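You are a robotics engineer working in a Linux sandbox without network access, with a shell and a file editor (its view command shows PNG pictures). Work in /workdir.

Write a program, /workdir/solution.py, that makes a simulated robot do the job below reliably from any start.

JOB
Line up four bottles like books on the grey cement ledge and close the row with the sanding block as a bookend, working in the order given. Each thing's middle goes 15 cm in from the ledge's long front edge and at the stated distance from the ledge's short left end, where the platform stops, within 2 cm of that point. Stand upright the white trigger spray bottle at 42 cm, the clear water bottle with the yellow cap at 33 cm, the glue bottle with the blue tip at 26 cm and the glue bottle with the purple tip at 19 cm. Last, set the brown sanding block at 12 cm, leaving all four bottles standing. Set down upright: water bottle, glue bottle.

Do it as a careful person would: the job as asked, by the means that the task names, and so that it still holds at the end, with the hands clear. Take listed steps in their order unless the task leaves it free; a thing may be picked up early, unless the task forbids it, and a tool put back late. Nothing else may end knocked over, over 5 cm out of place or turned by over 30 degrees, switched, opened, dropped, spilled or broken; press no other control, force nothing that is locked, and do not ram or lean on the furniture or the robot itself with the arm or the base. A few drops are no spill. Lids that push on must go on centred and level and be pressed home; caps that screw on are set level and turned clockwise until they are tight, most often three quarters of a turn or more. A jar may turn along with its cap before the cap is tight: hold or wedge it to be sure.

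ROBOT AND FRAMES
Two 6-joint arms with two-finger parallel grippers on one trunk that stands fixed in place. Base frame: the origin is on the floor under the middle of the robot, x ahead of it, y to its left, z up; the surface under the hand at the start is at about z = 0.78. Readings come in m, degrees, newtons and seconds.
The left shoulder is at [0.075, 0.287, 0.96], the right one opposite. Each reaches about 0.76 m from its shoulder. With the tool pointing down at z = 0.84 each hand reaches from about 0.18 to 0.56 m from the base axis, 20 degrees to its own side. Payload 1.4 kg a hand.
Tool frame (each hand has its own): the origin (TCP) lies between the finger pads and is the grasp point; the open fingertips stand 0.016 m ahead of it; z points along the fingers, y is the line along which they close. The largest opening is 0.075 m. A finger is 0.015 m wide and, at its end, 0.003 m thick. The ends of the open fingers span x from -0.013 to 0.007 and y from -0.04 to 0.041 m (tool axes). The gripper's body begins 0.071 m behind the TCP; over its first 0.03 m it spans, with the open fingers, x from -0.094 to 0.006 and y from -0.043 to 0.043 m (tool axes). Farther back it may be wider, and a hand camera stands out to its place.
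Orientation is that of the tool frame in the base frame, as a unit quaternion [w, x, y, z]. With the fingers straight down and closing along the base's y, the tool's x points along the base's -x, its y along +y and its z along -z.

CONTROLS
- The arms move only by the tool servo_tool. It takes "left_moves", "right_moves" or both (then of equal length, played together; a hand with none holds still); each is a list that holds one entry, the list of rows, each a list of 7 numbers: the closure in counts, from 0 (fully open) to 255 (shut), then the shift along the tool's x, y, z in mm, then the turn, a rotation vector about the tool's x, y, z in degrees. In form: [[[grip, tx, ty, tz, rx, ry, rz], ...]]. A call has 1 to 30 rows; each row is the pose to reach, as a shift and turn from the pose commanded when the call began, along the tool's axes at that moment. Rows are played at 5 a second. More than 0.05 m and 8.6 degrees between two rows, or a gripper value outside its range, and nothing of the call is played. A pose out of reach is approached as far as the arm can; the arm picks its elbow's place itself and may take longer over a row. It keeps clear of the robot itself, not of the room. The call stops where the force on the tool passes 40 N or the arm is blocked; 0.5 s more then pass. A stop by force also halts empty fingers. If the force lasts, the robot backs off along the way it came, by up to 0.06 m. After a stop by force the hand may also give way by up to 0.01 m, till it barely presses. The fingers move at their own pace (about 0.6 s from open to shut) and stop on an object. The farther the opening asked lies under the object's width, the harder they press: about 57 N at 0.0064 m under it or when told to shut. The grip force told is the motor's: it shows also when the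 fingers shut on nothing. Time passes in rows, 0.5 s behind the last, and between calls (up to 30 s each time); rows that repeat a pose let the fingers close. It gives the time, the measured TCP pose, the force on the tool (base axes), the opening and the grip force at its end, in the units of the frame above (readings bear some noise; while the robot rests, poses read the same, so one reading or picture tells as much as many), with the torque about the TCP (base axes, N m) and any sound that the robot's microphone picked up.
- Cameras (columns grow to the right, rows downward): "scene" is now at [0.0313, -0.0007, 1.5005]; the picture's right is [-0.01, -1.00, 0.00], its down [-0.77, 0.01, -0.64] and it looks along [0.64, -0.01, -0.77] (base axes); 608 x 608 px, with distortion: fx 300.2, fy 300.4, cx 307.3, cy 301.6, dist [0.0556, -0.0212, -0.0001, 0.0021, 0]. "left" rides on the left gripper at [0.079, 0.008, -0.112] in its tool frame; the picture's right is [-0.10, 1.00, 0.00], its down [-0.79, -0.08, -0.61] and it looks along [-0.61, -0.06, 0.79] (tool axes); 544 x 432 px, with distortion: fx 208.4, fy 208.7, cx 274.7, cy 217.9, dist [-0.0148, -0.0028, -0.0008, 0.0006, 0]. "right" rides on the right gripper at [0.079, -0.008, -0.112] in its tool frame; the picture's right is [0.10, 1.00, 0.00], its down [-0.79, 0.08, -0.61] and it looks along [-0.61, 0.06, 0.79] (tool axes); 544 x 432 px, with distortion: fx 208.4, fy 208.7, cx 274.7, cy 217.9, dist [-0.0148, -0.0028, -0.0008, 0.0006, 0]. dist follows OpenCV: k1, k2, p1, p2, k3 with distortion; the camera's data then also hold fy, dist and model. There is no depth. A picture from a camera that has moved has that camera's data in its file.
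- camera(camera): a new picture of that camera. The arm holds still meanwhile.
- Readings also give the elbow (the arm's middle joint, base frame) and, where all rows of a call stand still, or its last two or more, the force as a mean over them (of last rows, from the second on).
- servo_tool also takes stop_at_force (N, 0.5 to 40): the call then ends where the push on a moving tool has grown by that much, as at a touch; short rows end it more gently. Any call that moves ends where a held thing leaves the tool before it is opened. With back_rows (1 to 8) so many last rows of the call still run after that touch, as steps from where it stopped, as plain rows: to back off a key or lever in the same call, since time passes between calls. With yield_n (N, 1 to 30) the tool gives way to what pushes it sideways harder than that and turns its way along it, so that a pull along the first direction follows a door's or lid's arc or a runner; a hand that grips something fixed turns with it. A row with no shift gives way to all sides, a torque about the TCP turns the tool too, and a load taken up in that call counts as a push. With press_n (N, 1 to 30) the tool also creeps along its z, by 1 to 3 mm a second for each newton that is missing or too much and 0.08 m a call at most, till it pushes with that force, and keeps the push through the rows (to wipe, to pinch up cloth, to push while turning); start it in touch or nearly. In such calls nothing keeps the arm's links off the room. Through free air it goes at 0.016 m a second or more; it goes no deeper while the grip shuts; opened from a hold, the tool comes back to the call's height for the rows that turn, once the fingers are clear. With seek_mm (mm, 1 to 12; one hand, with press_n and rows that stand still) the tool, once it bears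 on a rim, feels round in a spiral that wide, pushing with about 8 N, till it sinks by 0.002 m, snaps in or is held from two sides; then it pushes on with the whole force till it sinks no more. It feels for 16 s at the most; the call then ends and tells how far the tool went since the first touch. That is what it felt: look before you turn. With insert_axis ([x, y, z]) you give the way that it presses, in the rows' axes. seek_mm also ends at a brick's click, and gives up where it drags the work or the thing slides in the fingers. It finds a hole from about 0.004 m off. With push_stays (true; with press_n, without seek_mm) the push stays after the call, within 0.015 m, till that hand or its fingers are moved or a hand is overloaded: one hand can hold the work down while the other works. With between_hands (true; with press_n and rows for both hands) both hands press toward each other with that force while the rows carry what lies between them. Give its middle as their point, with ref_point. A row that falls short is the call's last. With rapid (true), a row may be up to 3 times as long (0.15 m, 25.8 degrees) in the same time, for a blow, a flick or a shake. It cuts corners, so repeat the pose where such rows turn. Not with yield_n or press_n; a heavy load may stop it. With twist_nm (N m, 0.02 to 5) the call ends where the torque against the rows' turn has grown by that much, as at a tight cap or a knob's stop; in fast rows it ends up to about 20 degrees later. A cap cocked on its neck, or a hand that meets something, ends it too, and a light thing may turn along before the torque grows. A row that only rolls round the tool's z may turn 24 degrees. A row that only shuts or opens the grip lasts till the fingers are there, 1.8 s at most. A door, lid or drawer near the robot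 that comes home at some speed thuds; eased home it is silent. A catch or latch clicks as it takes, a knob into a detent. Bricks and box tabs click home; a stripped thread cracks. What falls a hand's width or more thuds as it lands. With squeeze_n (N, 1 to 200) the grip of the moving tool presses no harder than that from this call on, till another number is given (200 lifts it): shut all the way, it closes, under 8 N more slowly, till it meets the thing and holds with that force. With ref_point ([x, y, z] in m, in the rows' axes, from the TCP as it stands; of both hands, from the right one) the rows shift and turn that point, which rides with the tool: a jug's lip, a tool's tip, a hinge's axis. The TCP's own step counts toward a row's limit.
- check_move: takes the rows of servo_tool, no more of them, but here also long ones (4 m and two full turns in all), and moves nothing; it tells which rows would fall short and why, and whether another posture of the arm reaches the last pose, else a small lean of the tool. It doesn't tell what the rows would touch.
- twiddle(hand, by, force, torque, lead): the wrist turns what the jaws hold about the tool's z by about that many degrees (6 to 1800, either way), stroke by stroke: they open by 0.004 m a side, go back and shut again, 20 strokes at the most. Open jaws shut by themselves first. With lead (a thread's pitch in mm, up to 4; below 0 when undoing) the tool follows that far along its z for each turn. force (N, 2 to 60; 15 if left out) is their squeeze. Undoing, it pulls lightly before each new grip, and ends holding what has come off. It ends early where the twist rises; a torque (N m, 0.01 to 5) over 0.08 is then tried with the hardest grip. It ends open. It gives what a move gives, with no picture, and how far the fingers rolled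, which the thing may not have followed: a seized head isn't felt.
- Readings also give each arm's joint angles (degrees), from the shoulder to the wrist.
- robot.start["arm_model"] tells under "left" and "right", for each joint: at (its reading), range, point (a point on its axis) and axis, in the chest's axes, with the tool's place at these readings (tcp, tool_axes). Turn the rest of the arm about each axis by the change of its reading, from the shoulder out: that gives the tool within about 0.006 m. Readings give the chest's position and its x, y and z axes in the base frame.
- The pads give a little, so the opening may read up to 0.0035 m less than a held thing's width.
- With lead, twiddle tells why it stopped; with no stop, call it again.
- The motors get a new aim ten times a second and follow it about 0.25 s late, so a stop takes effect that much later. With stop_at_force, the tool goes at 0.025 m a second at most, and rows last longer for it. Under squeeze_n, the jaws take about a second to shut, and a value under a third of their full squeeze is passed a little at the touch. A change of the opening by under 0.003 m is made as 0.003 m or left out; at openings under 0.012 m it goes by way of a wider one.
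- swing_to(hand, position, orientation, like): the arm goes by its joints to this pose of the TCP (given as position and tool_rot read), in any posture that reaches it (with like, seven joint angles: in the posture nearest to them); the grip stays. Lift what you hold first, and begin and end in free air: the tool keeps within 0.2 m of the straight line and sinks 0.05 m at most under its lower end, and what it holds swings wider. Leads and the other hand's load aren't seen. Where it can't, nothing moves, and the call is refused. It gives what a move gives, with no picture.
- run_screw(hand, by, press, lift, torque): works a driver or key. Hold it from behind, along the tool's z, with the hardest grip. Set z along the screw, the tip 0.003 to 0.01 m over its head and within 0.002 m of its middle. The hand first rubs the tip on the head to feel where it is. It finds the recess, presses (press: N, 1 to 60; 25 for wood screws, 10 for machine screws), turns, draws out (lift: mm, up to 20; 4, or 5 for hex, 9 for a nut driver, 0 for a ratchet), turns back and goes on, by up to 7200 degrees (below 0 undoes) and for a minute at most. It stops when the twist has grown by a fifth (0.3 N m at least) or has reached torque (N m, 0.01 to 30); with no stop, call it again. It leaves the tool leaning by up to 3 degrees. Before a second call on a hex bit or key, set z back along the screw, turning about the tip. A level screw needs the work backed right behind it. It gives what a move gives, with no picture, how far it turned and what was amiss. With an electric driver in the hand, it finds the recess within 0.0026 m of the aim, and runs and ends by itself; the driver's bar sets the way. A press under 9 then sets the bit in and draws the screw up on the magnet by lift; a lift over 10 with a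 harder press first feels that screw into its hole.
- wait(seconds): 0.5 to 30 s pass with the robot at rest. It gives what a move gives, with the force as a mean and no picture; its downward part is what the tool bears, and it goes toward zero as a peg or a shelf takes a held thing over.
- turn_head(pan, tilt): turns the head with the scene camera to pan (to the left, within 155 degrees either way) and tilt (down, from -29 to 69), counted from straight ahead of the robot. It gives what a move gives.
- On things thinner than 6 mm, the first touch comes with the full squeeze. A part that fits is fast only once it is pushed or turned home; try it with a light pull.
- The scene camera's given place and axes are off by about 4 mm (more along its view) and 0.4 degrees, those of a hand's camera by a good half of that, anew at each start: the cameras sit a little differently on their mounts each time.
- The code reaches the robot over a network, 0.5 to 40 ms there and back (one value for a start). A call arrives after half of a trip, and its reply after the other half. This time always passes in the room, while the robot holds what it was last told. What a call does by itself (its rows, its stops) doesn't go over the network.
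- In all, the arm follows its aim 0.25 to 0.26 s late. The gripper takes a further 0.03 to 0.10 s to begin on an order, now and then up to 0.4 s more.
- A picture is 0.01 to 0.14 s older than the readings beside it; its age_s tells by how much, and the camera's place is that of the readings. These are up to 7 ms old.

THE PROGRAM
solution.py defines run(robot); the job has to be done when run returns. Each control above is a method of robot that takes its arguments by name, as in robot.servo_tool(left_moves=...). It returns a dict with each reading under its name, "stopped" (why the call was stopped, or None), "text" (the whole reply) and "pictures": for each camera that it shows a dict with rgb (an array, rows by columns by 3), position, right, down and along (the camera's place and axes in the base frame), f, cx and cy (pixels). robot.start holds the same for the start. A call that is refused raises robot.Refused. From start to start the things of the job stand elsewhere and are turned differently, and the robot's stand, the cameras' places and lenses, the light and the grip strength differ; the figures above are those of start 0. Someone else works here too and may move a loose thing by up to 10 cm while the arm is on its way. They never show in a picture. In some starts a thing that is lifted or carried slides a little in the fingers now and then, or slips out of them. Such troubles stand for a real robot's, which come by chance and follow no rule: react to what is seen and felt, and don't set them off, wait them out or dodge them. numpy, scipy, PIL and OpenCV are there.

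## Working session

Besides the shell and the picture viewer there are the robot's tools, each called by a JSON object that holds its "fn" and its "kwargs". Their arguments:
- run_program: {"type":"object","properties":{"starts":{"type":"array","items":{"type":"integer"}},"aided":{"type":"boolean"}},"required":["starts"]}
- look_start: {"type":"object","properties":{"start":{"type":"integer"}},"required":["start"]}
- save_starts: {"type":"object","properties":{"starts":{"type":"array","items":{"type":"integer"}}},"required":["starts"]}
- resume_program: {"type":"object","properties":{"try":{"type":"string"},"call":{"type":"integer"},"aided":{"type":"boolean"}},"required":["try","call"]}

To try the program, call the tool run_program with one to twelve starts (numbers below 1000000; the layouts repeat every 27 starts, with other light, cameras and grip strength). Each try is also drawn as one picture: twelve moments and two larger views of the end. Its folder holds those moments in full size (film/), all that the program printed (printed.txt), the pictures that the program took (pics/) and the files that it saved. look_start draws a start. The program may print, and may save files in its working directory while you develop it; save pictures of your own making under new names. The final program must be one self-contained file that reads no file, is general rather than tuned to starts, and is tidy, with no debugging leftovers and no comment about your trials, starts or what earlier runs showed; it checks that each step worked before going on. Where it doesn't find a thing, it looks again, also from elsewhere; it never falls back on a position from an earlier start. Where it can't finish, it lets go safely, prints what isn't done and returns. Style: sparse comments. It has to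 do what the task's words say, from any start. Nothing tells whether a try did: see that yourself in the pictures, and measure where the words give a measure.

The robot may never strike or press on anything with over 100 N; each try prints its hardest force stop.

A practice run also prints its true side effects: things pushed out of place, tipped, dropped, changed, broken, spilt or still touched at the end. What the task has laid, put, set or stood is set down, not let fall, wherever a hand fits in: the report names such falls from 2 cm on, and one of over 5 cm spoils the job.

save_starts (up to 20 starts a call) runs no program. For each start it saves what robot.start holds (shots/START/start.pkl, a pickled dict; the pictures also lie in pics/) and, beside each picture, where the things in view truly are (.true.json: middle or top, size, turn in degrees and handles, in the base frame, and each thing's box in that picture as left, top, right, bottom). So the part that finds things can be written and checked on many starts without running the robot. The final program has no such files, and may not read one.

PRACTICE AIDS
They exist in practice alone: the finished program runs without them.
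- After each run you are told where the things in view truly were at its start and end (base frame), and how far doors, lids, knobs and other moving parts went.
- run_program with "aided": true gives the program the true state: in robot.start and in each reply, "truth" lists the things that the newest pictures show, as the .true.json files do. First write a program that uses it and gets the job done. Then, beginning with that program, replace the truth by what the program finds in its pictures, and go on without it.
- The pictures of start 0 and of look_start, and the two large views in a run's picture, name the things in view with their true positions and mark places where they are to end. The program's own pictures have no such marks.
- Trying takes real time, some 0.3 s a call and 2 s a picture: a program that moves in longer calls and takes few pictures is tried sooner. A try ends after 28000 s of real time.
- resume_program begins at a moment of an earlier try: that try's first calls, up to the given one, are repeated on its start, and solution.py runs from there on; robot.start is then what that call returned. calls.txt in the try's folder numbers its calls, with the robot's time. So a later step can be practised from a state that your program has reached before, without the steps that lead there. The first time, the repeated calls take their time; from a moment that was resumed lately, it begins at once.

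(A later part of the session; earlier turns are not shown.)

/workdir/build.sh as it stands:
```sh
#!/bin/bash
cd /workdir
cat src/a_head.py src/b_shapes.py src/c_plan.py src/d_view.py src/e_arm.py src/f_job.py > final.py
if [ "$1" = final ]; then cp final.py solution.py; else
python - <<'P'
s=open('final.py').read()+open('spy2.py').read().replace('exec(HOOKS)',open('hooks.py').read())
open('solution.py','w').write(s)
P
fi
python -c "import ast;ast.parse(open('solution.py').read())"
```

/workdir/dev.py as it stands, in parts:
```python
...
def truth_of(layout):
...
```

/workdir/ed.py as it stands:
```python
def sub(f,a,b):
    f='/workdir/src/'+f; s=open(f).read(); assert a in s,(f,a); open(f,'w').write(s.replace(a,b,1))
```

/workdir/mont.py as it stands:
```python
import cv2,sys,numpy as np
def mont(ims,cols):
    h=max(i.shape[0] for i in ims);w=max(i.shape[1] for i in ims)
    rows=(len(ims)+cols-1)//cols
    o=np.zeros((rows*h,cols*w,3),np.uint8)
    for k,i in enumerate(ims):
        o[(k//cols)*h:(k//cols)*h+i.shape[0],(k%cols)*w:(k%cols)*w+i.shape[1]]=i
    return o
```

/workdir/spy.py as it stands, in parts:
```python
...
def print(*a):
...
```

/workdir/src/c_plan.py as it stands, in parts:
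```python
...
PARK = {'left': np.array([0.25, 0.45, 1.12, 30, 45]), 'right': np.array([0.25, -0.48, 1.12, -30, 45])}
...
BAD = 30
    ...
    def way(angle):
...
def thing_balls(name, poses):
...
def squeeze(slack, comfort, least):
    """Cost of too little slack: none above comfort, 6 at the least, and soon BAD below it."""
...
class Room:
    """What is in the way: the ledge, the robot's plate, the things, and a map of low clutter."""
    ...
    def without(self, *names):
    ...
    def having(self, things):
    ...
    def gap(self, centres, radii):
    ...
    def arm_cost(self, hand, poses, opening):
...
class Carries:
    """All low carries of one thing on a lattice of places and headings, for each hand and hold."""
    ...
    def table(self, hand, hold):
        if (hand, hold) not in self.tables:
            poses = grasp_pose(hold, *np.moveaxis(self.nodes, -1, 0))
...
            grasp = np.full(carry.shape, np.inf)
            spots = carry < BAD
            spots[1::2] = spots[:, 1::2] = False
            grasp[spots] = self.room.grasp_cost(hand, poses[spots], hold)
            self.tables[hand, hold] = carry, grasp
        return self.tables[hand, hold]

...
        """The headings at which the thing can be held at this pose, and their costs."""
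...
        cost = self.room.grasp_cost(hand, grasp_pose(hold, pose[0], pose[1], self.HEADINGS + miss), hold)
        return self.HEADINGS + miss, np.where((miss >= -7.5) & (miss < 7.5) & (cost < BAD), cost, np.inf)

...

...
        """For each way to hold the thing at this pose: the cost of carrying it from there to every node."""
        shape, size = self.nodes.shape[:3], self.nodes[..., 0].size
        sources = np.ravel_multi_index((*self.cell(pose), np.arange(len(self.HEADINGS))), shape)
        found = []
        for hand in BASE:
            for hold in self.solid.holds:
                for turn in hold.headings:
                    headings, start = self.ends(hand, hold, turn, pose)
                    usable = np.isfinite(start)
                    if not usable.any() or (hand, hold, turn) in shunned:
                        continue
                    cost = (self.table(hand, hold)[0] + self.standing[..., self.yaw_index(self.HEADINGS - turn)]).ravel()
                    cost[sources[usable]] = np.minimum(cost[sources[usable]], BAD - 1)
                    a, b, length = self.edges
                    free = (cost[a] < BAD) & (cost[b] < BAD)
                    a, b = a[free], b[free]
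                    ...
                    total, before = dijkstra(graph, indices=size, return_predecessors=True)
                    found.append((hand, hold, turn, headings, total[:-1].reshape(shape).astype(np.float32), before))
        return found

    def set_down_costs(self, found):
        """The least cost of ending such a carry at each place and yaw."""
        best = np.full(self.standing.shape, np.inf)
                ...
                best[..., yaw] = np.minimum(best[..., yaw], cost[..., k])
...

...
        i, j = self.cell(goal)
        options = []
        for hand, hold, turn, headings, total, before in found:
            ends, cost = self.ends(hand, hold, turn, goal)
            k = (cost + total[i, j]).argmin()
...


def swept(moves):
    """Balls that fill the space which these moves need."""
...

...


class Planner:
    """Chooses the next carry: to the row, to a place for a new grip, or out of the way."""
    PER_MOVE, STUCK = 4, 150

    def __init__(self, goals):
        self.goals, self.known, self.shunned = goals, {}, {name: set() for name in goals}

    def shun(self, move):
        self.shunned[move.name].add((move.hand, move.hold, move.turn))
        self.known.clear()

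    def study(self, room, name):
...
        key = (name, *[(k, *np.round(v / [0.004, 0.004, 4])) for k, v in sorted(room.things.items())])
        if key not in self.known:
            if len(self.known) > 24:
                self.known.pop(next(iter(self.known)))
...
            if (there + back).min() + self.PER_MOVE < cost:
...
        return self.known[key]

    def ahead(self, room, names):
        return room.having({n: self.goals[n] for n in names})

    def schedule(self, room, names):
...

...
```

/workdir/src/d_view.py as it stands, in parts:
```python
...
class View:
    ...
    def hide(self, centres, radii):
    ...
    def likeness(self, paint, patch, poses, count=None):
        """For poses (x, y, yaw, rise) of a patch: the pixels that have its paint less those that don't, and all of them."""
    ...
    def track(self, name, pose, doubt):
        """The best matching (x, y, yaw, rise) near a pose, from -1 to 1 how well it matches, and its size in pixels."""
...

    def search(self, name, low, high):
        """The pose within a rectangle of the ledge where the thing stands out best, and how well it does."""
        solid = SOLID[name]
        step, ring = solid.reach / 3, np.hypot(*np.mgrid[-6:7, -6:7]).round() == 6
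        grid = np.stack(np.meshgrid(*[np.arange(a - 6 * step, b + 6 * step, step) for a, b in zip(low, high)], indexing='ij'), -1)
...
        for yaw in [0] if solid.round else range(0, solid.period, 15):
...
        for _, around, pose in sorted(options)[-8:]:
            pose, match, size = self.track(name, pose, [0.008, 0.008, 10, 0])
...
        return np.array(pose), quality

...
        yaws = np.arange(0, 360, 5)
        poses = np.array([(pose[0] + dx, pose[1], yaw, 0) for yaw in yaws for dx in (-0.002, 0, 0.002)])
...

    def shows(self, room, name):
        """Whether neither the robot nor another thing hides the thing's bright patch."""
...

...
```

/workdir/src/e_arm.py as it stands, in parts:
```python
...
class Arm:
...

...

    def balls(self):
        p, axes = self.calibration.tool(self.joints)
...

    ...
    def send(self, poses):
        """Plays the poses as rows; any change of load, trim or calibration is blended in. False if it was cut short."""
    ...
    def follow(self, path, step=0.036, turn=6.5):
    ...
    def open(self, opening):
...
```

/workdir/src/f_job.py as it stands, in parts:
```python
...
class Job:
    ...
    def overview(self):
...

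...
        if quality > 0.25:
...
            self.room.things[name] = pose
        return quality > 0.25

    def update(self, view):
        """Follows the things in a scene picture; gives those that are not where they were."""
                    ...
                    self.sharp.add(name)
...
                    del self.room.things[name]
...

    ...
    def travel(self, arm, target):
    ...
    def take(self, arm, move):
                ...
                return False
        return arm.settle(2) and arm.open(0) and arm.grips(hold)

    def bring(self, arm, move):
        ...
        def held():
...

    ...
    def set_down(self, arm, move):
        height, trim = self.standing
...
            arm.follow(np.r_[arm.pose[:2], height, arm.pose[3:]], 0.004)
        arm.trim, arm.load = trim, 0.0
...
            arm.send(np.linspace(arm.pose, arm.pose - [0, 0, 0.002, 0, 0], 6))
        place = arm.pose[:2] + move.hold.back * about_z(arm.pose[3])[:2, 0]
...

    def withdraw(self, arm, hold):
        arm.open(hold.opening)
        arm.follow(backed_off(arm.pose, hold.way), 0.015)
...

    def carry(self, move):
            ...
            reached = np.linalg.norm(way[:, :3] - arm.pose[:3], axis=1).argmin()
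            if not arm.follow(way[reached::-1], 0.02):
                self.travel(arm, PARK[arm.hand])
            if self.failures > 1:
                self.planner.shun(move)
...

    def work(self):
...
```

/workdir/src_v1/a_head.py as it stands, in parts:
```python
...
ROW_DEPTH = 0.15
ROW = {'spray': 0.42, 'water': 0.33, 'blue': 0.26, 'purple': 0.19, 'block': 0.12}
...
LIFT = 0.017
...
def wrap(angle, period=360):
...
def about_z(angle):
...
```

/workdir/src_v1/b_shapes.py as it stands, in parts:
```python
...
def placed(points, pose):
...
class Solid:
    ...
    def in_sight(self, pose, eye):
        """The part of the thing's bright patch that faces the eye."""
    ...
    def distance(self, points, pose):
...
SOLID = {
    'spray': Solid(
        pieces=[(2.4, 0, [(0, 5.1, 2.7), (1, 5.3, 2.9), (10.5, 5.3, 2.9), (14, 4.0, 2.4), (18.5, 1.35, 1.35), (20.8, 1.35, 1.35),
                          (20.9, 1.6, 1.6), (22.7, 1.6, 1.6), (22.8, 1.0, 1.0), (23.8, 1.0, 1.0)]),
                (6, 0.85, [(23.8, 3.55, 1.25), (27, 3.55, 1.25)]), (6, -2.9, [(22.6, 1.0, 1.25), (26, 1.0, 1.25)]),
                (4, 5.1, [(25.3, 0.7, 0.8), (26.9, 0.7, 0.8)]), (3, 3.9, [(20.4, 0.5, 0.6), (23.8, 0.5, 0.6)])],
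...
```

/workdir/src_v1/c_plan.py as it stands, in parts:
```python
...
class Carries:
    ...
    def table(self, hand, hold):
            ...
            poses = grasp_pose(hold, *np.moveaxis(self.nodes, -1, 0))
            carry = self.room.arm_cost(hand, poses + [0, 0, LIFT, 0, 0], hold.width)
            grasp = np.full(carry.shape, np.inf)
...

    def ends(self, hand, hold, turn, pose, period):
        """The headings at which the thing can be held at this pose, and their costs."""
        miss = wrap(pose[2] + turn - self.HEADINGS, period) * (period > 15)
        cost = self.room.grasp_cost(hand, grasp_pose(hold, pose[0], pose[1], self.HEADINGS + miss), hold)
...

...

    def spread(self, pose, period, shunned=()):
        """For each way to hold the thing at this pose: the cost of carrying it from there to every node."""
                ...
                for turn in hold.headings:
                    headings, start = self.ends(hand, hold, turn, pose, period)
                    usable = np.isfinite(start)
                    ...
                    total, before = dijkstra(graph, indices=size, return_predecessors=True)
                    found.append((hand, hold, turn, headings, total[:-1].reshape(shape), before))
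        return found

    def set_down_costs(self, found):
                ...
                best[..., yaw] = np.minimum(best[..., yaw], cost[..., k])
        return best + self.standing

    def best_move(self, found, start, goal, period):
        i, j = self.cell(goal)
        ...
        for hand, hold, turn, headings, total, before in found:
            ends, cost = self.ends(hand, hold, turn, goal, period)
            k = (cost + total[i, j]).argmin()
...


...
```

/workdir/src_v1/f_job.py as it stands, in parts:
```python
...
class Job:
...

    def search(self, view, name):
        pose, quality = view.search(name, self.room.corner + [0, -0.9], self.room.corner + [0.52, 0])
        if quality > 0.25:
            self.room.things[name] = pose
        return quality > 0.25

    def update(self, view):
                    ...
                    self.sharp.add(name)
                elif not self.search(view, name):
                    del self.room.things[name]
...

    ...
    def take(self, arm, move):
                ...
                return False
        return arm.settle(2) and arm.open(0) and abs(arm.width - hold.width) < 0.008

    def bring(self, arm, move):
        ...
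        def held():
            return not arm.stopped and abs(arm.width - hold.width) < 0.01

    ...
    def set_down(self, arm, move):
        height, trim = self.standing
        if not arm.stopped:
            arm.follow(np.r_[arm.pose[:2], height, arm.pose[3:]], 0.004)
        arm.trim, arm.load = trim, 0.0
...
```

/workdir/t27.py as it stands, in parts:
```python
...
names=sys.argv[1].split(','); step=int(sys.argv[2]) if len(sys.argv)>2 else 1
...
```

View /workdir/v/a.png

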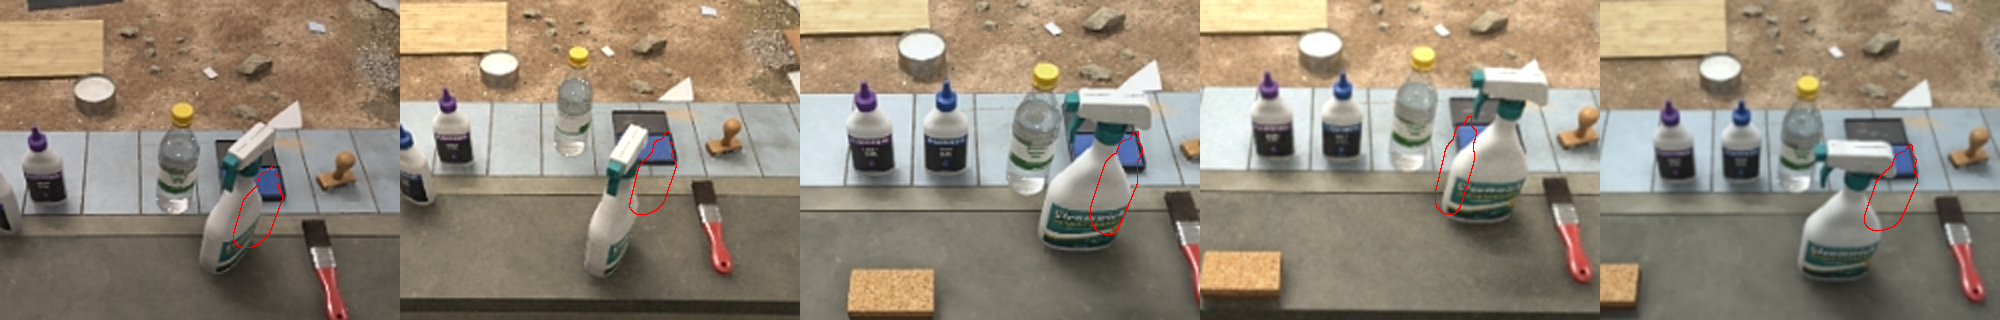

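```bash
cd /workdir && cp -r src src_v1 && python - <<'P'
from ed import sub
s=open('src/c_plan.py').read()
i=s.index('class Planner:')
s=s[:i]+'''Study = namedtuple('Study', 'places there back cost moves')


class Planner:
    """Chooses the next carry: to the row, to a place for a new grip, or out of the way."""
    PER_MOVE, STUCK = 4, 150

    def __init__(self, goals):
        self.goals, self.known, self.shunned = goals, {}, {name: set() for name in goals}

    def shun(self, move):
        self.shunned[move.name].add((move.hand, move.hold, move.turn))
        self.known.clear()

    def study(self, room, name):
        """For each place the cost of carrying the thing there, and on to its goal; and the best one or two moves to the goal."""
        key = (name, *[(k, *np.round(v / [0.004, 0.004, 4])) for k, v in sorted(room.things.items())])
        if key not in self.known:
            if len(self.known) > 24:
                self.known.pop(next(iter(self.known)))
            start, goal = room.things[name], self.goals[name]
            carries = Carries(room, name, goal)
            back = carries.set_down_costs(carries.spread(goal))
            outward = carries.spread(start, self.shunned[name])
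            there, moves = carries.set_down_costs(outward), [carries.best_move(outward, start, goal)]
            places, cost = carries.places.reshape(-1, 3), moves[0].cost if moves[0] else np.inf
            if (there + back).min() + self.PER_MOVE < cost:
                spot, cost = places[(there + back).argmin()], (there + back).min() + self.PER_MOVE
                moves = [carries.best_move(outward, start, spot), carries.best_move(carries.spread(spot), spot, goal)]
            cost, moves = (cost + self.PER_MOVE, moves) if all(moves) and cost < self.STUCK else (self.STUCK, [])
            self.known[key] = Study(places, there, back, cost, moves)
        return self.known[key]

    def ahead(self, room, names):
        return room.having({n: self.goals[n] for n in names})

    def schedule(self, room, names):
        return [self.study(self.ahead(room, names[:i]), n) for i, n in enumerate(names)]

    def aside(self, room, name, back, moves, limit):
        """The cost and the move that sets a thing down clear of these moves, if one costs less than the limit."""
        study, start, balls, spot = self.study(room, name), room.things[name], swept(moves), None
        cost = np.where(np.linalg.norm(study.places[:, :2] - self.goals[name][:2], axis=1) < 0.035, np.inf, study.there + back)
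        for k in np.argsort(cost)[:1500]:
            if cost[k] >= limit:
                break
            total = cost[k] + 2 * squeeze((SOLID[name].distance(balls[:, :3], study.places[k]) - balls[:, 3]).min(initial=1), 0.04, 0.01)
            if total < limit:
                limit, spot = total, study.places[k]
        if spot is None:
            return np.inf, None
        carries = Carries(room, name, self.goals[name])
        return limit, carries.best_move(carries.spread(start, self.shunned[name]), start, spot)

    def reopen(self, room, done, name, back):
        """A move that takes the last thing out of the row again, if the row boxes this thing in."""
        for k in range(1, len(done) + 1):
            freeing = self.aside(room.without(*done[-k:]), name, back, [], BAD)[1]
            if freeing:
                return self.aside(room, done[-1], self.study(room, done[-1]).back, [freeing], self.STUCK)[1]
        return None

    def next_move(self, room, todo):
        plans = self.schedule(room, todo)
        least, best = sum(plan.cost for plan in plans) - 2, (plans[0].moves or [None])[0]
        for i, name in enumerate(todo):
            rest = sum(plan.cost for plan in plans[i + 1:]) + 2 * self.PER_MOVE
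            if i == 0 or rest + i * self.PER_MOVE + 3 * (i + 2) > least:
                continue
            earlier = self.schedule(room.without(name), todo[:i])
            rest += sum(plan.cost for plan in earlier)
            cost, move = self.aside(room, name, plans[i].back, [m for plan in earlier for m in plan.moves], least - rest)
            if move:
                least, best = rest + cost, move
        for name, plan in zip(todo, plans):
            if not plan.moves and least > self.STUCK - 3:
                return self.reopen(room, [n for n in self.goals if n not in todo], name, plan.back) or best
        return best
'''
open('src/c_plan.py','w').write(s)
sub('c_plan.py',"def ends(self, hand, hold, turn, pose, period):","def ends(self, hand, hold, turn, pose):")
sub('c_plan.py',"miss = wrap(pose[2] + turn - self.HEADINGS, period) * (period > 15)","miss = wrap(pose[2] + turn - self.HEADINGS, self.solid.period) * (self.solid.period > 15)")
sub('c_plan.py',"def spread(self, pose, period, shunned=()):","def spread(self, pose, shunned=()):")
sub('c_plan.py',"self.ends(hand, hold, turn, pose, period)","self.ends(hand, hold, turn, pose)")
sub('c_plan.py',"total[:-1].reshape(shape), before))","total[:-1].reshape(shape).astype(np.float32), before))")
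sub('c_plan.py',"return best + self.standing","return (best + self.standing).ravel()")
sub('c_plan.py',"def best_move(self, found, start, goal, period):","def best_move(self, found, start, goal):")
sub('c_plan.py',"self.ends(hand, hold, turn, goal, period)","self.ends(hand, hold, turn, goal)")
sub('c_plan.py',"carry = self.room.arm_cost(hand, poses + [0, 0, LIFT, 0, 0], hold.width)",
 "carry = np.concatenate([self.room.arm_cost(hand, part, hold.width) for part in np.array_split(poses + [0, 0, LIFT, 0, 0], 6)])")

s=open('src/d_view.py').read()
i=s.index('    def search(self, name, low, high):'); j=s.index('    def shows(self')
s=s[:i]+'''    def search(self, name, low, high):
        """The pose within a rectangle of the ledge where the thing stands out best, and how well it does."""
        solid = SOLID[name]
        step, ring = solid.reach / 3, np.hypot(*np.mgrid[-6:7, -6:7]).round() == 6
        grid = np.stack(np.meshgrid(*[np.arange(a - 6 * step, b + 6 * step, step) for a, b in zip(low, high)], indexing='ij'), -1)
        options, found = [], []
        for yaw in [0] if solid.round else range(0, solid.period, 15):
            patch = solid.in_sight([*grid.mean((0, 1)), yaw], self.p)
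            match = np.array([np.divide(*self.likeness(solid.tint, patch, np.c_[row, np.tile([yaw, 0], (len(row), 1))], 60)) for row in grid])
            around = np.maximum(ndimage.maximum_filter(match, footprint=ring), 0)[6:-6, 6:-6]
            score = match[6:-6, 6:-6] - around
            peaks = np.argwhere(score == ndimage.maximum_filter(score, 9))
            options += [(score[i, j], around[i, j], [*grid[i + 6, j + 6], yaw]) for i, j in peaks if score[i, j] > -0.3]
        for _, around, pose in sorted(options)[-8:]:
            pose, match, size = self.track(name, pose, [0.008, 0.008, 10, 0])
            pose[2], label = self.label(solid, pose) if 'dark' in solid.patches else (pose[2], 0)
            found.append(((match - around + label) * size if match - around > 0.25 else -size, list(pose[:3]), match - around))
        _, pose, quality = max(found, default=(0, [0, 0, 0], 0))
        return np.array(pose), quality

    def label(self, solid, pose):
        """The yaw at which the dark label matches best, and up to 1 how well."""
        yaws = np.arange(0, 360, 5)
        poses = np.array([(pose[0] + dx, pose[1], yaw, 0) for yaw in yaws for dx in (-0.002, 0, 0.002)])
        match, size = self.likeness('dark', solid.patches['dark'], poses, 1500)
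        match = ndimage.gaussian_filter1d(match.reshape(-1, 3).max(1), 1.5, mode='wrap')
        return yaws[match.argmax()], match.max() / size.max()

'''+s[j:]
open('src/d_view.py','w').write(s)

sub('f_job.py','''    def search(self, view, name):
        pose, quality = view.search(name, self.room.corner + [0, -0.9], self.room.corner + [0.52, 0])
        if quality > 0.25:
            self.room.things[name] = pose
        return quality > 0.25
''','''    def search(self, view, name, reach=2.0):
        """Looks for a thing on the ledge, within reach of where it was. A round tip doesn't show a turn, so the known one is kept."""
        old, corner = self.room.things.get(name), self.room.corner
        centre = corner if old is None else old[:2]
        pose, quality = view.search(name, np.maximum(corner + [0, -0.9], centre - reach), np.minimum(corner + [0.52, 0], centre + reach))
        if quality > 0.25:
            if old is not None and SOLID[name].round and np.linalg.norm(pose[:2] - centre) < 0.06:
                pose[2] = old[2]
            self.room.things[name] = pose
        return quality > 0.25
''')
sub('f_job.py',"elif not self.search(view, name):","elif not self.search(view, name, 0.13):")
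sub('f_job.py','''            if not arm.follow(way[reached::-1], 0.02):
                self.travel(arm, PARK[arm.hand])
''','''            if not arm.follow(way[reached::-1], 0.02):
                self.travel(arm, PARK[arm.hand])
            if self.failures > 1:
                self.planner.shun(move)
                self.search(self.overview(), move.name)
''')
sub('f_job.py','''            if self.failures > 1:
                self.planner.shun(move)
            arm.open(hold.opening)''','''            arm.open(hold.opening)''')
sub('f_job.py','''            return not arm.stopped and abs(arm.width - hold.width) < 0.01''','''            return not arm.stopped and arm.grips(hold)''')
sub('f_job.py','''        if not arm.stopped:
            arm.follow(np.r_''','''        if arm.grips(move.hold):
            arm.follow(np.r_''')
sub('f_job.py','''        if not arm.stopped:
            arm.send(''','''        if arm.grips(move.hold) and not arm.stopped:
            arm.send(''')
sub('f_job.py',"arm.open(0) and abs(arm.width - hold.width) < 0.008","arm.open(0) and arm.grips(hold)")
sub('e_arm.py','''    def balls(self):''','''    def grips(self, hold):
        return abs(self.width - hold.width) < 0.008

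    def balls(self):''')
P
python t25.py; python t27.py blue,purple,water 1 | awk '$4>12 || $5<0.4 || NF!=6' > o1 & python t27.py block,spray 3 > o2; wait; cat o1 o2; grep -h 'take True' runs/01[678]*/detail.txt | awk '{print substr($4,1,5)}' | sort | uniq -c
```

```text
import 149
level 218
spray (array([ 0.43237239, -0.16599454, 88.59600527]), np.float64(0.7338507636294569)) 218 1.2399797439575195
water (array([ 0.69581588, -0.0395305 ,  0.        ]), np.float64(0.8421250615307183)) 218 0.1172780990600586
blue (array([6.33176828e-01, 3.85327749e-02, 9.00000000e+01]), np.float64(0.7502162483916983)) 218 0.19283318519592285
purple (array([  0.63352934,   0.14929097, 100.        ]), np.float64(0.7369854664829346)) 218 0.13928985595703125
block (array([ 0.39748182,  0.21495371, 88.63231375]), np.float64(0.9564364044053729)) 218 0.3767282962799072
016_start1 107_scene.png blue 416 0.98 75
016_start5 013_scene.png blue 13 0.67 -5
016_start5 013_scene.png purple 13 0.65 5
016_start5 013_scene.png water 13 0.88 0
016_start5 048_scene.png blue 14 0.75 0
016_start5 048_scene.png purple 15 0.66 5
016_start5 048_scene.png water 16 0.86 0
blue 216 q [0.57 0.63 0.75] e [  5.   9. 416.]
purple 216 q [0.55 0.6  0.71] e [ 5.  9. 15.]
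water 216 q [0.65 0.75 0.84] e [ 4.  8. 16.]
block 72 q [0.8  0.89 0.94] e [4. 7. 9.]
spray 72 q [0.56 0.6  0.71] e [ 5. 10. 11.]
     18 0.023
      5 0.024
      1 0.026
      4 0.027
     86 0.028
      9 0.029
      7 0.03
     17 0.030
      2 0.031
      6 0.032
      1 0.060
     32 0.061
      2 0.062
```

```bash
cd /workdir && python - <<'P'
from ed import sub
sub('f_job.py','''                self.planner.shun(move)
                self.search(self.overview(), move.name)
''','''                self.planner.shun(move)
            if self.failures > 2 and move.name in self.room.things:
                self.look_elsewhere(move.name)
''')
sub('f_job.py','''    def update(self, view):''','''    def look_elsewhere(self, name):
        """What was taken for the thing may be something else of its colour."""
        view, solid = self.overview(), SOLID[name]
        view.hide(placed(solid.patches[solid.tint].mean(0, keepdims=True), self.room.things[name]), [2 * solid.reach])
        self.search(view, name)

    def update(self, view):''')
P
cat > t29.py <<'P'
import time,sys,resource
from dev import truth_of
for f in ['a_head','b_shapes','c_plan']: exec(open(f'src/{f}.py').read())
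YAW={'spray':180,'water':0,'blue':0,'purple':0,'block':90}
YIELD = {'spray': 0.003, 'water': 0.003, 'blue': 0.005, 'purple': 0.01, 'block': -0.004}
def goal(c,n): return np.array([c[0]+ROW_DEPTH,c[1]-ROW[n]-YIELD[n],YAW[n]])
def desc(m,c,fin): return f"{m.name[:3] if not fin else m.name[:3].upper()}{m.hand[0]}{m.hold.pitch}c{m.cost:.0f}"
def displace(room,n,rng,c):
    for _ in range(200):
        a=rng.uniform(0,360); p=room.things[n]+np.r_[about_z(a)[:2,0]*rng.uniform(.05,.1),0]
        ce,r=thing_balls(n,p)
        if room.without(n).gap(ce,r)>0.008 and (ce[:,0]-r).min()>c[0]-.005 and (ce[:,1]+r).max()<c[1] and p[0]<c[0]+.42: return p
    return room.things[n]
def sim(t,c,victim=None,rng=None,done=(),to=None):
    room=Room(c,t); out=[]; P=Planner({n:goal(c,n) for n in ROW}); done=set(done)
    room=room.having({n:P.goals[n] for n in done})
    for k in range(22):
        todo=[n for n in ROW if n not in done]
        if not todo: break
        m=P.next_move(room,todo)
        if m is None: out.append('STUCK '+todo[0]); break
        if m.name==victim:
            victim=None; p=displace(room,m.name,rng,c); room=room.having({m.name:p}); out.append(f'[{m.name} to {(p[0]-c[0])*100:.1f},{(c[1]-p[1])*100:.1f}]'); continue
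        fin=np.allclose(m.path[-1,:2],P.goals[m.name][:2])
        out.append(desc(m,c,fin))
        room=room.having({m.name:m.path[-1]-[0,0,m.turn]})
        (done.add if fin else done.discard)(m.name)
    else: out.append('LOOP')
    return out
if __name__=='__main__':
  mode=sys.argv[1]
  for l in eval(sys.argv[2]):
    t=truth_of(l); c=t.pop('corner'); t0=time.time(); rng=np.random.default_rng(l)
    if mode=='plain': o=sim(t,c)
    elif mode=='boxed':
        t['block']=np.r_[c+[rng.uniform(.04,.08),-rng.uniform(.1,.42)],90]; o=[str(np.round((t['block'][:2]-c)*100,1))]+sim(t,c,done=list(ROW)[:4])
    elif mode=='26': t['block']=np.array([.416,.121,90]); o=sim(t,c,done=list(ROW)[:4])
    else: o=sim(t,c,mode if mode in ROW else list(ROW)[rng.integers(4)],rng)
    print(l,' '.join(o),f'{time.time()-t0:.0f}s',resource.getrusage(0).ru_maxrss//1024,flush=True)
P
(python t29.py 26 "[26]"; python t29.py boxed "range(12)") > o1 2>&1 & timeout 560 python t29.py plain "range(16,27)" > o2 2>&1; cat o1 o2
```

```text
26 purl65c0 blul50c7 blol40c6 BLUl50c6 PURl65c0 BLOl28c3 6s 162
0 [  6.5 -18.6] purl65c1 blol40c2 PURl65c0 BLOl40c2 4s 157
1 [  6.  -40.4] purl65c0 blul35c3 watl50c0 sprl62c3 blol40c3 SPRl62c0 WATl50c0 BLUl35c3 PURl65c0 BLOl28c3 21s 179
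2 [  5.  -19.6] BLOl40c7 0s 179
3 [  4.3 -17.6] BLOl40c3 0s 179
4 [  7.8 -26.4] purl65c1 blul35c2 blol40c2 BLUl35c1 PURl65c0 BLOl40c2 8s 179
5 [  7.2 -35.9] purl65c1 blul50c4 watl78c3 blol40c3 WATl78c3 BLUl50c4 PURl65c1 BLOl28c3 9s 179
6 [  6.2 -21. ] purl65c1 blol40c2 PURl65c1 BLOl15c4 3s 179
7 [  6.5 -38.7] purl65c0 blul50c2 watl50c2 sprr62c3 blol40c4 SPRr62c0 WATl50c2 BLUl50c2 PURl65c0 BLOl40c3 20s 179
8 [  5.3 -41.6] purl65c0 blul50c2 watl50c2 sprr50c1 blol40c4 SPRr50c0 WATl50c2 BLUl50c2 PURl65c0 BLOl40c3 18s 179
9 [  7.5 -19.2] purl65c1 blol40c2 PURl65c0 BLOl40c2 5s 179
10 [  7.8 -16.6] BLOl40c7 0s 179
11 [  4.5 -26. ] BLOl40c25 1s 179
16 purl50c1 SPRl62c1 WATr65c6 blul65c1 BLUl65c2 PURl65c2 BLOl40c2 10s 170
17 blol40c2 blul65c1 sprr82c1 SPRr62c1 WATr65c5 BLUl65c2 purl50c1 PURl50c1 BLOl40c2 17s 173
18 blul65c1 SPRl62c7 WATr65c7 BLUl65c2 purl50c1 PURl50c1 BLOl40c3 17s 173
19 blol40c2 blul65c1 sprr82c1 SPRr62c1 WATr65c5 BLUl65c2 purl50c1 PURl50c1 BLOl40c2 22s 174
20 blul78c1 blol40c5 sprr89c1 SPRr62c1 WATr78c5 BLUl78c3 purl65c1 PURl65c1 BLOl28c3 15s 174
21 blul78c2 SPRl62c4 WATr65c6 BLUl65c2 purl50c1 PURl50c1 BLOl40c2 14s 174
22 blol40c2 blul65c1 SPRl62c3 WATl78c5 BLUl50c3 purl50c1 PURl50c1 BLOl28c2 19s 174
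23 blol40c2 blul65c1 SPRl62c3 watr78c2 WATl78c1 BLUl50c3 purl50c1 PURl50c1 BLOl28c2 20s 174
24 blol40c2 blul65c1 sprr82c5 SPRr62c1 WATr65c5 BLUl65c2 purl50c1 PURl50c1 BLOl40c2 25s 174
25 blol40c2 blul78c1 sprr82c1 SPRr62c0 WATr65c5 BLUl65c2 purl65c1 PURl50c1 BLOl40c1 22s 178
26 blul65c1 sprr82c1 SPRl62c0 watr78c0 WATl78c2 BLUl50c3 purl50c1 PURl50c1 BLOl28c9 19s 178
```

```bash
cd /workdir && python - <<'P'
from ed import sub
s=open('src/c_plan.py').read()
i=s.index('    def reopen(self')
s=s[:i]+'''    def reopen(self, room, done, name, plan):
        """A move that takes the last thing out of the row again, if it is the row that boxes this thing in."""
        for k in range(1, len(done) + 1):
            freeing = self.aside(room.without(*done[-k:]), name, plan.back, [], min(BAD, plan.cost - 15))[1]
            if freeing:
                return self.aside(room, done[-1], self.study(room, done[-1]).back, [freeing], BAD)[1]
        return None

    def next_move(self, room, todo):
        plans = self.schedule(room, todo)
        least, best = sum(plan.cost for plan in plans) - 2, None
        for i, name in enumerate(todo):
            rest = sum(plan.cost for plan in plans[i + 1:]) + 2 * self.PER_MOVE
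            if i == 0 or rest + i * self.PER_MOVE + 3 * (i + 2) > least:
                continue
            earlier = self.schedule(room.without(name), todo[:i])
            rest += sum(plan.cost for plan in earlier)
            cost, move = self.aside(room, name, plans[i].back, [m for plan in earlier for m in plan.moves], least - rest)
            if move:
                least, best = rest + cost, move
        for name, plan in zip(todo, plans):
            if not best and plan.cost > self.TIGHT:
                best = self.reopen(room, [n for n in self.goals if n not in todo], name, plan)
        return best or next(iter(plans[0].moves), None)
'''
s=s.replace("PER_MOVE, STUCK = 4, 150","PER_MOVE, TIGHT, STUCK = 4, 24, 150")
open('src/c_plan.py','w').write(s)
P
(python t29.py boxed "range(11,27)"; python t29.py block "range(27)") > o1 2>&1 & python t29.py any "range(54)" > o2 2>&1; wait; cat o1 o2
```

```text
Still running in the background as job /tmp/bash_jobs.1000/88b2c742ab33 (pid 6949).
```

```bash
cd /workdir; cat /tmp/bash_jobs.1000/88b2c742ab33/rc 2>/dev/null; cat o1 | cut -c1-170; echo; cat o2 | cut -c1-190
```

```text
0
11 [  4.5 -26. ] purl65c0 blol40c6 PURl65c0 BLOl40c2 7s 158
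12 [  5.  -40.3] purl65c0 blul35c3 watl50c0 sprr50c1 blol40c3 SPRr50c0 WATl50c0 BLUl35c3 PURl65c0 BLOl28c3 23s 172
13 [  7.5 -37.4] purl65c0 blul50c4 watl78c1 blol40c9 WATl78c0 BLUl50c4 PURl65c0 BLOl40c2 10s 172
14 [  7.3 -21.6] purl65c1 blol40c2 PURl65c0 BLOl40c2 5s 172
15 [  6.8 -36.1] purl65c0 blul35c2 watl50c0 blol40c4 WATl50c0 BLUl35c3 PURl65c0 BLOl40c3 14s 172
16 [  6.3 -23.8] purl65c0 blol40c6 PURl65c0 BLOl40c2 4s 172
17 [  7.4 -15.2] BLOl40c2 0s 172
18 [  5.6 -33. ] purl65c0 blul50c4 watl50c0 blol28c3 WATl50c0 BLUl50c4 PURl65c0 BLOl28c2 13s 172
19 [  5.7 -39.6] purl65c0 blul50c2 watl50c2 sprr62c1 blol40c4 SPRr62c0 WATl50c2 BLUl50c2 PURl65c0 BLOl40c3 17s 172
20 [  5.1 -24.8] purl65c1 blol40c6 PURl65c1 BLOl28c3 3s 172
21 [  7.1 -29.4] purl65c0 blul50c2 blol40c15 BLUl50c2 PURl65c0 BLOl40c2 6s 172
22 [  5.5 -16.4] BLOl28c7 0s 172
23 [  6.8 -30.5] purl65c0 blul50c6 watl50c0 blol40c3 WATl50c0 BLUl50c4 PURl65c0 BLOl28c3 11s 172
24 [  5.3 -23. ] purl65c0 blol40c3 PURl65c0 BLOl40c2 4s 172
25 [  4.6 -10. ] BLOl40c2 0s 172
26 [  6.  -17.5] BLOl40c11 0s 172
0 SPRl62c2 WATr65c5 blul50c3 BLUl35c2 purl50c1 PURl65c1 [block to 5.9,22.8] purl65c0 blol40c3 PURl65c0 BLOl40c2 22s 173
1 [block to 10.7,23.0] blol40c2 sprr82c1 SPRl50c0 WATr65c6 blul50c2 BLUl35c2 PURl35c6 BLOl28c2 33s 176
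2 blul65c1 sprr89c1 SPRl62c1 WATr65c5 BLUl65c2 purl50c1 PURl50c1 [block to 6.8,10.6] BLOl40c2 16s 176
3 [block to 10.8,18.3] blol40c2 blur65c2 sprr82c5 SPRr62c1 WATr65c5 BLUl65c1 purl65c1 PURl50c1 BLOl40c1 36s 179
4 blul50c1 sprr82c3 SPRl62c1 WATl78c4 BLUl65c2 purl50c1 PURl65c1 [block to 5.1,35.2] purl65c0 blul35c2 watl50c1 blol40c3 WATl50c1 BLUl35c2 PURl65c0 BLOl40c2 40s 179
5 blul78c3 sprr89c1 SPRr62c1 WATr78c5 BLUl78c3 purl65c1 PURl65c1 [block to 2.7,19.8] BLOl28c5 13s 179
6 blul78c1 [block to 10.9,35.6] blol40c3 sprr82c2 SPRr62c1 WATr78c6 BLUl50c4 purl65c1 PURl65c1 BLOl15c4 27s 179
7 [block to 7.0,34.9] blol40c3 blul65c1 sprr82c1 SPRr62c1 WATr65c5 BLUl65c2 purl50c1 PURl50c1 BLOl40c2 32s 179
8 blul65c1 sprr89c1 SPRr62c0 WATr65c5 BLUl65c2 purl50c1 PURl50c1 [block to 2.8,9.2] BLOl28c3 18s 179
9 [block to 9.7,39.7] blol40c3 blul65c1 sprr82c1 SPRr62c1 WATr65c7 BLUl65c2 purl50c1 PURl50c1 BLOl40c2 35s 179
10 blul65c1 sprr89c1 SPRr62c0 WATr65c5 BLUl65c2 purl50c1 PURl50c1 [block to 10.8,9.1] BLOl40c2 16s 179
11 SPRl62c3 WATr65c6 blul50c3 BLUl35c2 purl50c1 PURl65c1 [block to 6.8,31.6] purl65c1 blul35c2 watl50c0 blol40c2 WATl50c0 BLUl35c2 PURl65c1 BLOl40c2 38s 179
12 SPRl62c1 WATr65c6 blul50c2 BLUl35c2 PURl35c6 [block to 3.8,5.7] BLOl28c4 16s 179
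13 blur78c4 sprr89c1 SPRr62c1 WATr78c6 BLUl65c2 purl78c1 PURl50c1 [block to 5.0,30.6] purl65c0 blul50c5 blol40c7 BLUl50c4 PURl65c0 BLOl40c2 23s 179
14 [block to 10.8,25.1] blol40c2 purl50c1 SPRl62c5 WATr65c6 blul65c1 BLUl65c2 PURl65c2 BLOl40c2 31s 179
15 blul50c2 SPRl62c6 WATl78c4 BLUl65c2 purl50c1 PURl65c1 [block to 5.1,36.1] purl65c0 blul35c3 watl50c0 blol40c4 WATl50c0 BLUl35c3 PURl65c0 BLOl40c3 38s 179
16 purl50c1 SPRl62c1 WATr65c6 blul65c1 BLUl65c2 PURl65c2 [block to 10.6,11.7] BLOl40c2 14s 179
17 [block to 10.5,26.9] blol40c2 blul65c1 sprr82c1 SPRr62c1 WATr65c5 BLUl65c2 purl50c1 PURl50c1 BLOl40c2 33s 179
18 blul65c1 SPRl62c7 WATr65c7 BLUl65c2 purl50c1 PURl50c1 [block to 7.6,20.3] purl65c1 blol40c2 PURl65c0 BLOl40c2 26s 179
19 [block to 5.1,24.1] blol40c2 blul65c1 sprr82c1 SPRr62c1 WATr65c5 BLUl65c2 purl50c1 PURl50c1 BLOl40c2 33s 179
20 blul78c1 [block to 3.2,15.2] sprr89c1 SPRr62c1 WATr78c5 BLUl78c3 purl65c1 PURl65c1 BLOl28c4 19s 179
21 blul78c2 SPRl62c4 WATr65c6 BLUl65c2 purl50c1 PURl50c1 [block to 5.0,20.9] purl65c0 blol40c2 PURl65c0 BLOl40c2 20s 179
22 [block to 13.0,14.5] blol40c1 blul65c1 SPRl62c3 WATl78c5 BLUl50c3 purl50c1 PURl50c1 BLOl28c2 28s 179
23 [block to 8.6,23.1] blol40c2 blul65c1 SPRl62c3 watr78c2 WATl78c1 BLUl50c3 purl50c1 PURl50c1 BLOl28c2 32s 179
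24 [block to 3.8,16.5] blul65c1 sprr82c5 SPRr62c1 WATr65c5 BLUl65c2 purl50c1 PURl50c1 BLOl40c2 29s 179
25 [block to 8.6,17.5] blol40c2 blul78c1 sprr82c1 SPRr62c0 WATr65c5 BLUl65c2 purl65c1 PURl50c1 BLOl40c1 36s 179
26 blul65c1 sprr82c1 SPRl62c0 watr78c0 WATl78c2 BLUl50c3 purl50c1 PURl50c1 [block to 7.4,26.2] purl65c1 blul50c7 blol40c2 BLUl50c6 PURl65c0 BLOl28c3 31s 179

0 SPRl62c2 WATr65c5 blul50c3 BLUl35c2 [purple to 28.4,20.3] PURl35c2 BLOl40c6 21s 172
1 blol40c3 sprr82c1 SPRl50c0 [water to 33.4,49.3] WATr65c6 blul50c2 BLUl35c2 PURl35c6 BLOl28c2 30s 174
2 blul65c1 sprr89c1 SPRl62c1 WATr65c5 BLUl65c2 [purple to 26.3,16.8] PURl50c2 BLOl40c8 17s 174
3 blol40c2 blur65c2 sprr82c5 SPRr62c1 WATr65c5 BLUl65c1 [purple to 29.7,16.5] PURl65c2 BLOl40c1 24s 175
4 [blue to 19.1,37.2] blul35c1 sprr82c3 SPRl62c1 WATl78c4 BLUl65c2 purl50c1 PURl65c1 BLOl40c9 27s 176
5 [blue to 23.8,31.8] blul78c1 sprr89c1 SPRr62c1 WATr78c5 BLUl78c3 purl65c1 PURl65c1 BLOl40c6 17s 176
6 blul78c1 blol40c3 sprr82c2 SPRr62c1 [water to 29.1,41.5] WATl78c5 BLUl50c4 purl65c1 PURl65c1 BLOl15c4 18s 176
7 blol40c2 blul65c1 sprr82c1 SPRr62c1 WATr65c5 BLUl65c2 [purple to 36.1,30.8] purl78c1 PURl50c1 BLOl40c2 23s 176
8 [blue to 35.6,37.0] blul78c2 sprr89c1 SPRr62c0 WATr65c5 BLUl65c2 purl50c1 PURl50c1 BLOl40c7 22s 176
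9 blol40c3 blul65c1 sprr82c1 SPRr62c1 [water to 23.8,38.0] WATl65c5 BLUl65c2 purl50c1 PURl50c1 BLOl40c2 23s 176
10 blul65c1 sprr89c1 SPRr62c0 WATr65c5 BLUl65c2 [purple to 31.4,16.7] PURl50c3 BLOl40c2 15s 176
11 [spray to 3.1,55.2] SPRl62c2 WATr65c6 blul50c3 BLUl35c2 purl50c1 PURl65c1 BLOl40c8 24s 177
12 SPRl62c1 WATr65c6 [blue to 34.6,38.5] purl50c1 blul65c1 BLUl35c2 PURl50c2 BLOl28c3 20s 177
13 blur78c4 sprr89c1 SPRr62c1 WATr78c6 BLUl65c2 [purple to 34.6,32.6] blul65c3 purl78c21 BLUl65c3 PURl78c5 BLOl40c6 20s 177
14 blol40c2 purl50c1 [spray to 5.2,44.7] SPRl62c1 WATr65c6 blul65c1 BLUl65c2 PURl65c2 BLOl40c2 24s 177
15 blul50c2 SPRl62c6 WATl78c4 BLUl65c2 [purple to 31.7,31.7] purl65c1 PURl50c1 BLOl40c8 21s 177
16 purl50c1 SPRl62c1 WATr65c6 [blue to 24.0,34.2] blul65c6 BLUl65c2 PURl65c2 BLOl40c2 15s 177
17 blol40c2 [blue to 24.9,32.0] blur65c1 sprr82c1 SPRr62c1 WATr65c5 BLUl65c2 purl50c1 PURl50c1 BLOl40c2 31s 177
18 blul65c1 SPRl62c7 WATr65c7 BLUl65c2 [purple to 27.7,31.8] purl65c1 PURl50c1 BLOl40c3 19s 177
19 blol40c2 [blue to 34.7,39.4] blul78c2 sprr82c1 SPRr62c1 WATr65c5 BLUl65c2 purl50c1 PURl50c1 BLOl40c2 30s 177
20 blul78c1 blol40c5 sprr89c1 SPRr62c1 WATr78c5 BLUl78c3 [purple to 23.6,24.1] purl65c1 PURl50c1 BLOl28c3 15s 177
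21 blul78c2 SPRl62c4 [water to 21.2,51.2] WATr65c5 BLUl65c2 purl50c1 PURl50c1 BLOl40c2 16s 177
22 blol40c2 blul65c1 SPRl62c3 WATl78c5 BLUl50c3 [purple to 30.7,20.3] purl65c0 PURl65c1 BLOl28c2 23s 177
23 blol40c2 blul65c1 [spray to 9.8,54.0] SPRl62c2 watr78c2 WATl78c1 BLUl50c3 purl50c1 PURl50c1 BLOl28c2 25s 177
24 blol40c2 blul65c1 sprr82c5 SPRr62c1 [water to 21.1,51.3] WATr65c5 BLUl65c2 purl50c1 PURl50c1 BLOl40c2 27s 177
25 blol40c2 [blue to 35.1,36.5] sprr82c1 SPRr62c0 WATr65c5 blur78c6 BLUl65c2 purl65c1 PURl50c1 BLOl40c1 38s 178
26 blul65c1 sprr82c1 SPRl62c0 watr78c0 WATl78c2 BLUl50c3 [purple to 29.5,20.2] purl65c0 PURl65c1 BLOl28c9 21s 178
27 [spray to 5.9,50.5] SPRl62c1 WATr65c5 blul50c3 BLUl35c2 purl50c1 PURl65c1 BLOl40c6 24s 178
28 blol40c3 sprr82c1 SPRl50c0 WATr65c6 [blue to 35.6,42.3] blul65c4 BLUl35c2 PURl35c6 BLOl28c2 27s 178
29 blul65c1 sprr89c1 SPRl62c1 WATr65c5 BLUl65c2 [purple to 21.4,25.8] purl35c4 PURl65c1 BLOl40c8 19s 178
30 blol40c2 blur65c2 [spray to 4.4,58.8] STUCK spray 25s 178
31 [blue to 36.6,33.0] purl50c1 sprr82c3 SPRl62c1 WATl78c4 blul65c1 BLUl65c2 PURl65c2 BLOl40c9 34s 178
32 blul78c3 sprr89c1 SPRr62c1 WATr78c5 BLUl78c3 [purple to 22.8,28.5] purl50c6 PURl50c1 BLOl40c6 17s 178
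33 blul78c1 blol40c3 sprr82c2 SPRr62c1 WATr78c6 BLUl50c4 [purple to 28.8,17.6] purl65c0 PURl65c1 BLOl15c4 23s 178
34 blol40c2 blul65c1 [spray to 20.3,57.3] sprr82c1 SPRr62c1 WATr65c5 BLUl65c2 purl50c1 PURl50c1 BLOl40c2 27s 178
35 blul65c1 [spray to 9.3,49.1] SPRl62c2 WATr65c5 BLUl65c2 purl50c1 PURl50c1 BLOl40c7 18s 178
36 blol40c3 blul65c1 sprr82c1 SPRr62c1 [water to 30.0,50.2] WATr65c5 BLUl65c2 purl50c1 PURl50c1 BLOl40c2 26s 178
37 blul65c1 [spray to 15.4,53.9] sprr82c1 SPRr62c1 WATr65c5 BLUl65c2 purl50c1 PURl50c1 BLOl40c2 17s 178
38 [spray to 11.1,46.6] SPRl62c1 WATr65c6 blul50c3 BLUl35c2 purl50c1 PURl65c1 BLOl40c8 27s 178
39 SPRl62c1 WATr65c6 blul50c2 BLUl35c2 [purple to 23.5,26.9] PURl35c6 BLOl28c3 17s 178
40 [blue to 36.9,33.4] blur78c32 sprr89c1 SPRr62c1 WATr78c6 BLUl65c2 purl78c1 PURl50c1 BLOl40c6 24s 178
41 blol40c2 purl50c1 SPRl62c5 WATr65c6 [blue to 29.6,42.1] blul78c4 BLUl65c2 PURl65c2 BLOl40c2 26s 178
42 blul50c2 [spray to 8.4,62.7] STUCK spray 19s 178
43 purl50c1 SPRl62c1 WATr65c6 [blue to 33.9,35.1] blul78c1 BLUl65c2 PURl65c2 BLOl40c2 15s 178
44 blol40c2 [blue to 34.7,37.6] blul78c1 sprr82c1 SPRr62c1 WATr65c5 BLUl65c2 purl50c1 PURl50c1 BLOl40c2 30s 178
45 blul65c1 SPRl62c7 WATr65c7 BLUl65c2 [purple to 31.9,32.5] purl78c1 PURl50c1 BLOl40c3 19s 178
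46 blol40c2 [blue to 34.6,33.5] blur78c2 sprr82c1 SPRr62c1 WATr65c5 BLUl65c2 purl50c1 PURl50c1 BLOl40c2 30s 178
47 blul78c1 blol40c5 [spray to 17.8,64.6] sprr89c1 SPRr62c1 WATr78c5 BLUl78c3 purl65c1 PURl65c1 BLOl28c3 15s 178
48 blul78c2 [spray to 4.5,54.6] SPRl62c2 WATr65c6 BLUl65c2 purl50c1 PURl50c1 BLOl40c2 16s 178
49 blol40c2 blul65c1 [spray to 3.3,60.4] SPRl62c3 WATl78c5 BLUl50c3 purl50c1 PURl50c1 BLOl28c2 22s 178
50 blol40c2 blul65c1 SPRl62c3 watr78c2 WATl78c1 BLUl50c3 [purple to 32.9,32.2] purl65c1 PURl50c1 BLOl28c2 23s 178
51 blol40c2 blul65c1 sprr82c5 SPRr62c1 [water to 27.4,41.4] WATl78c5 BLUl65c2 purl50c1 PURl50c1 BLOl40c2 27s 178
52 blol40c2 blul78c1 sprr82c1 SPRr62c0 WATr65c5 BLUl65c2 [purple to 22.2,28.9] PURl65c10 BLOl40c1 23s 178
53 blul65c1 sprr82c1 SPRl62c0 watr78c0 WATl78c2 BLUl50c3 [purple to 27.7,32.0] purl65c1 PURl50c1 BLOl28c9 24s 178
```

```bash
cd /workdir && ./build.sh
```

```text
(no output)
```

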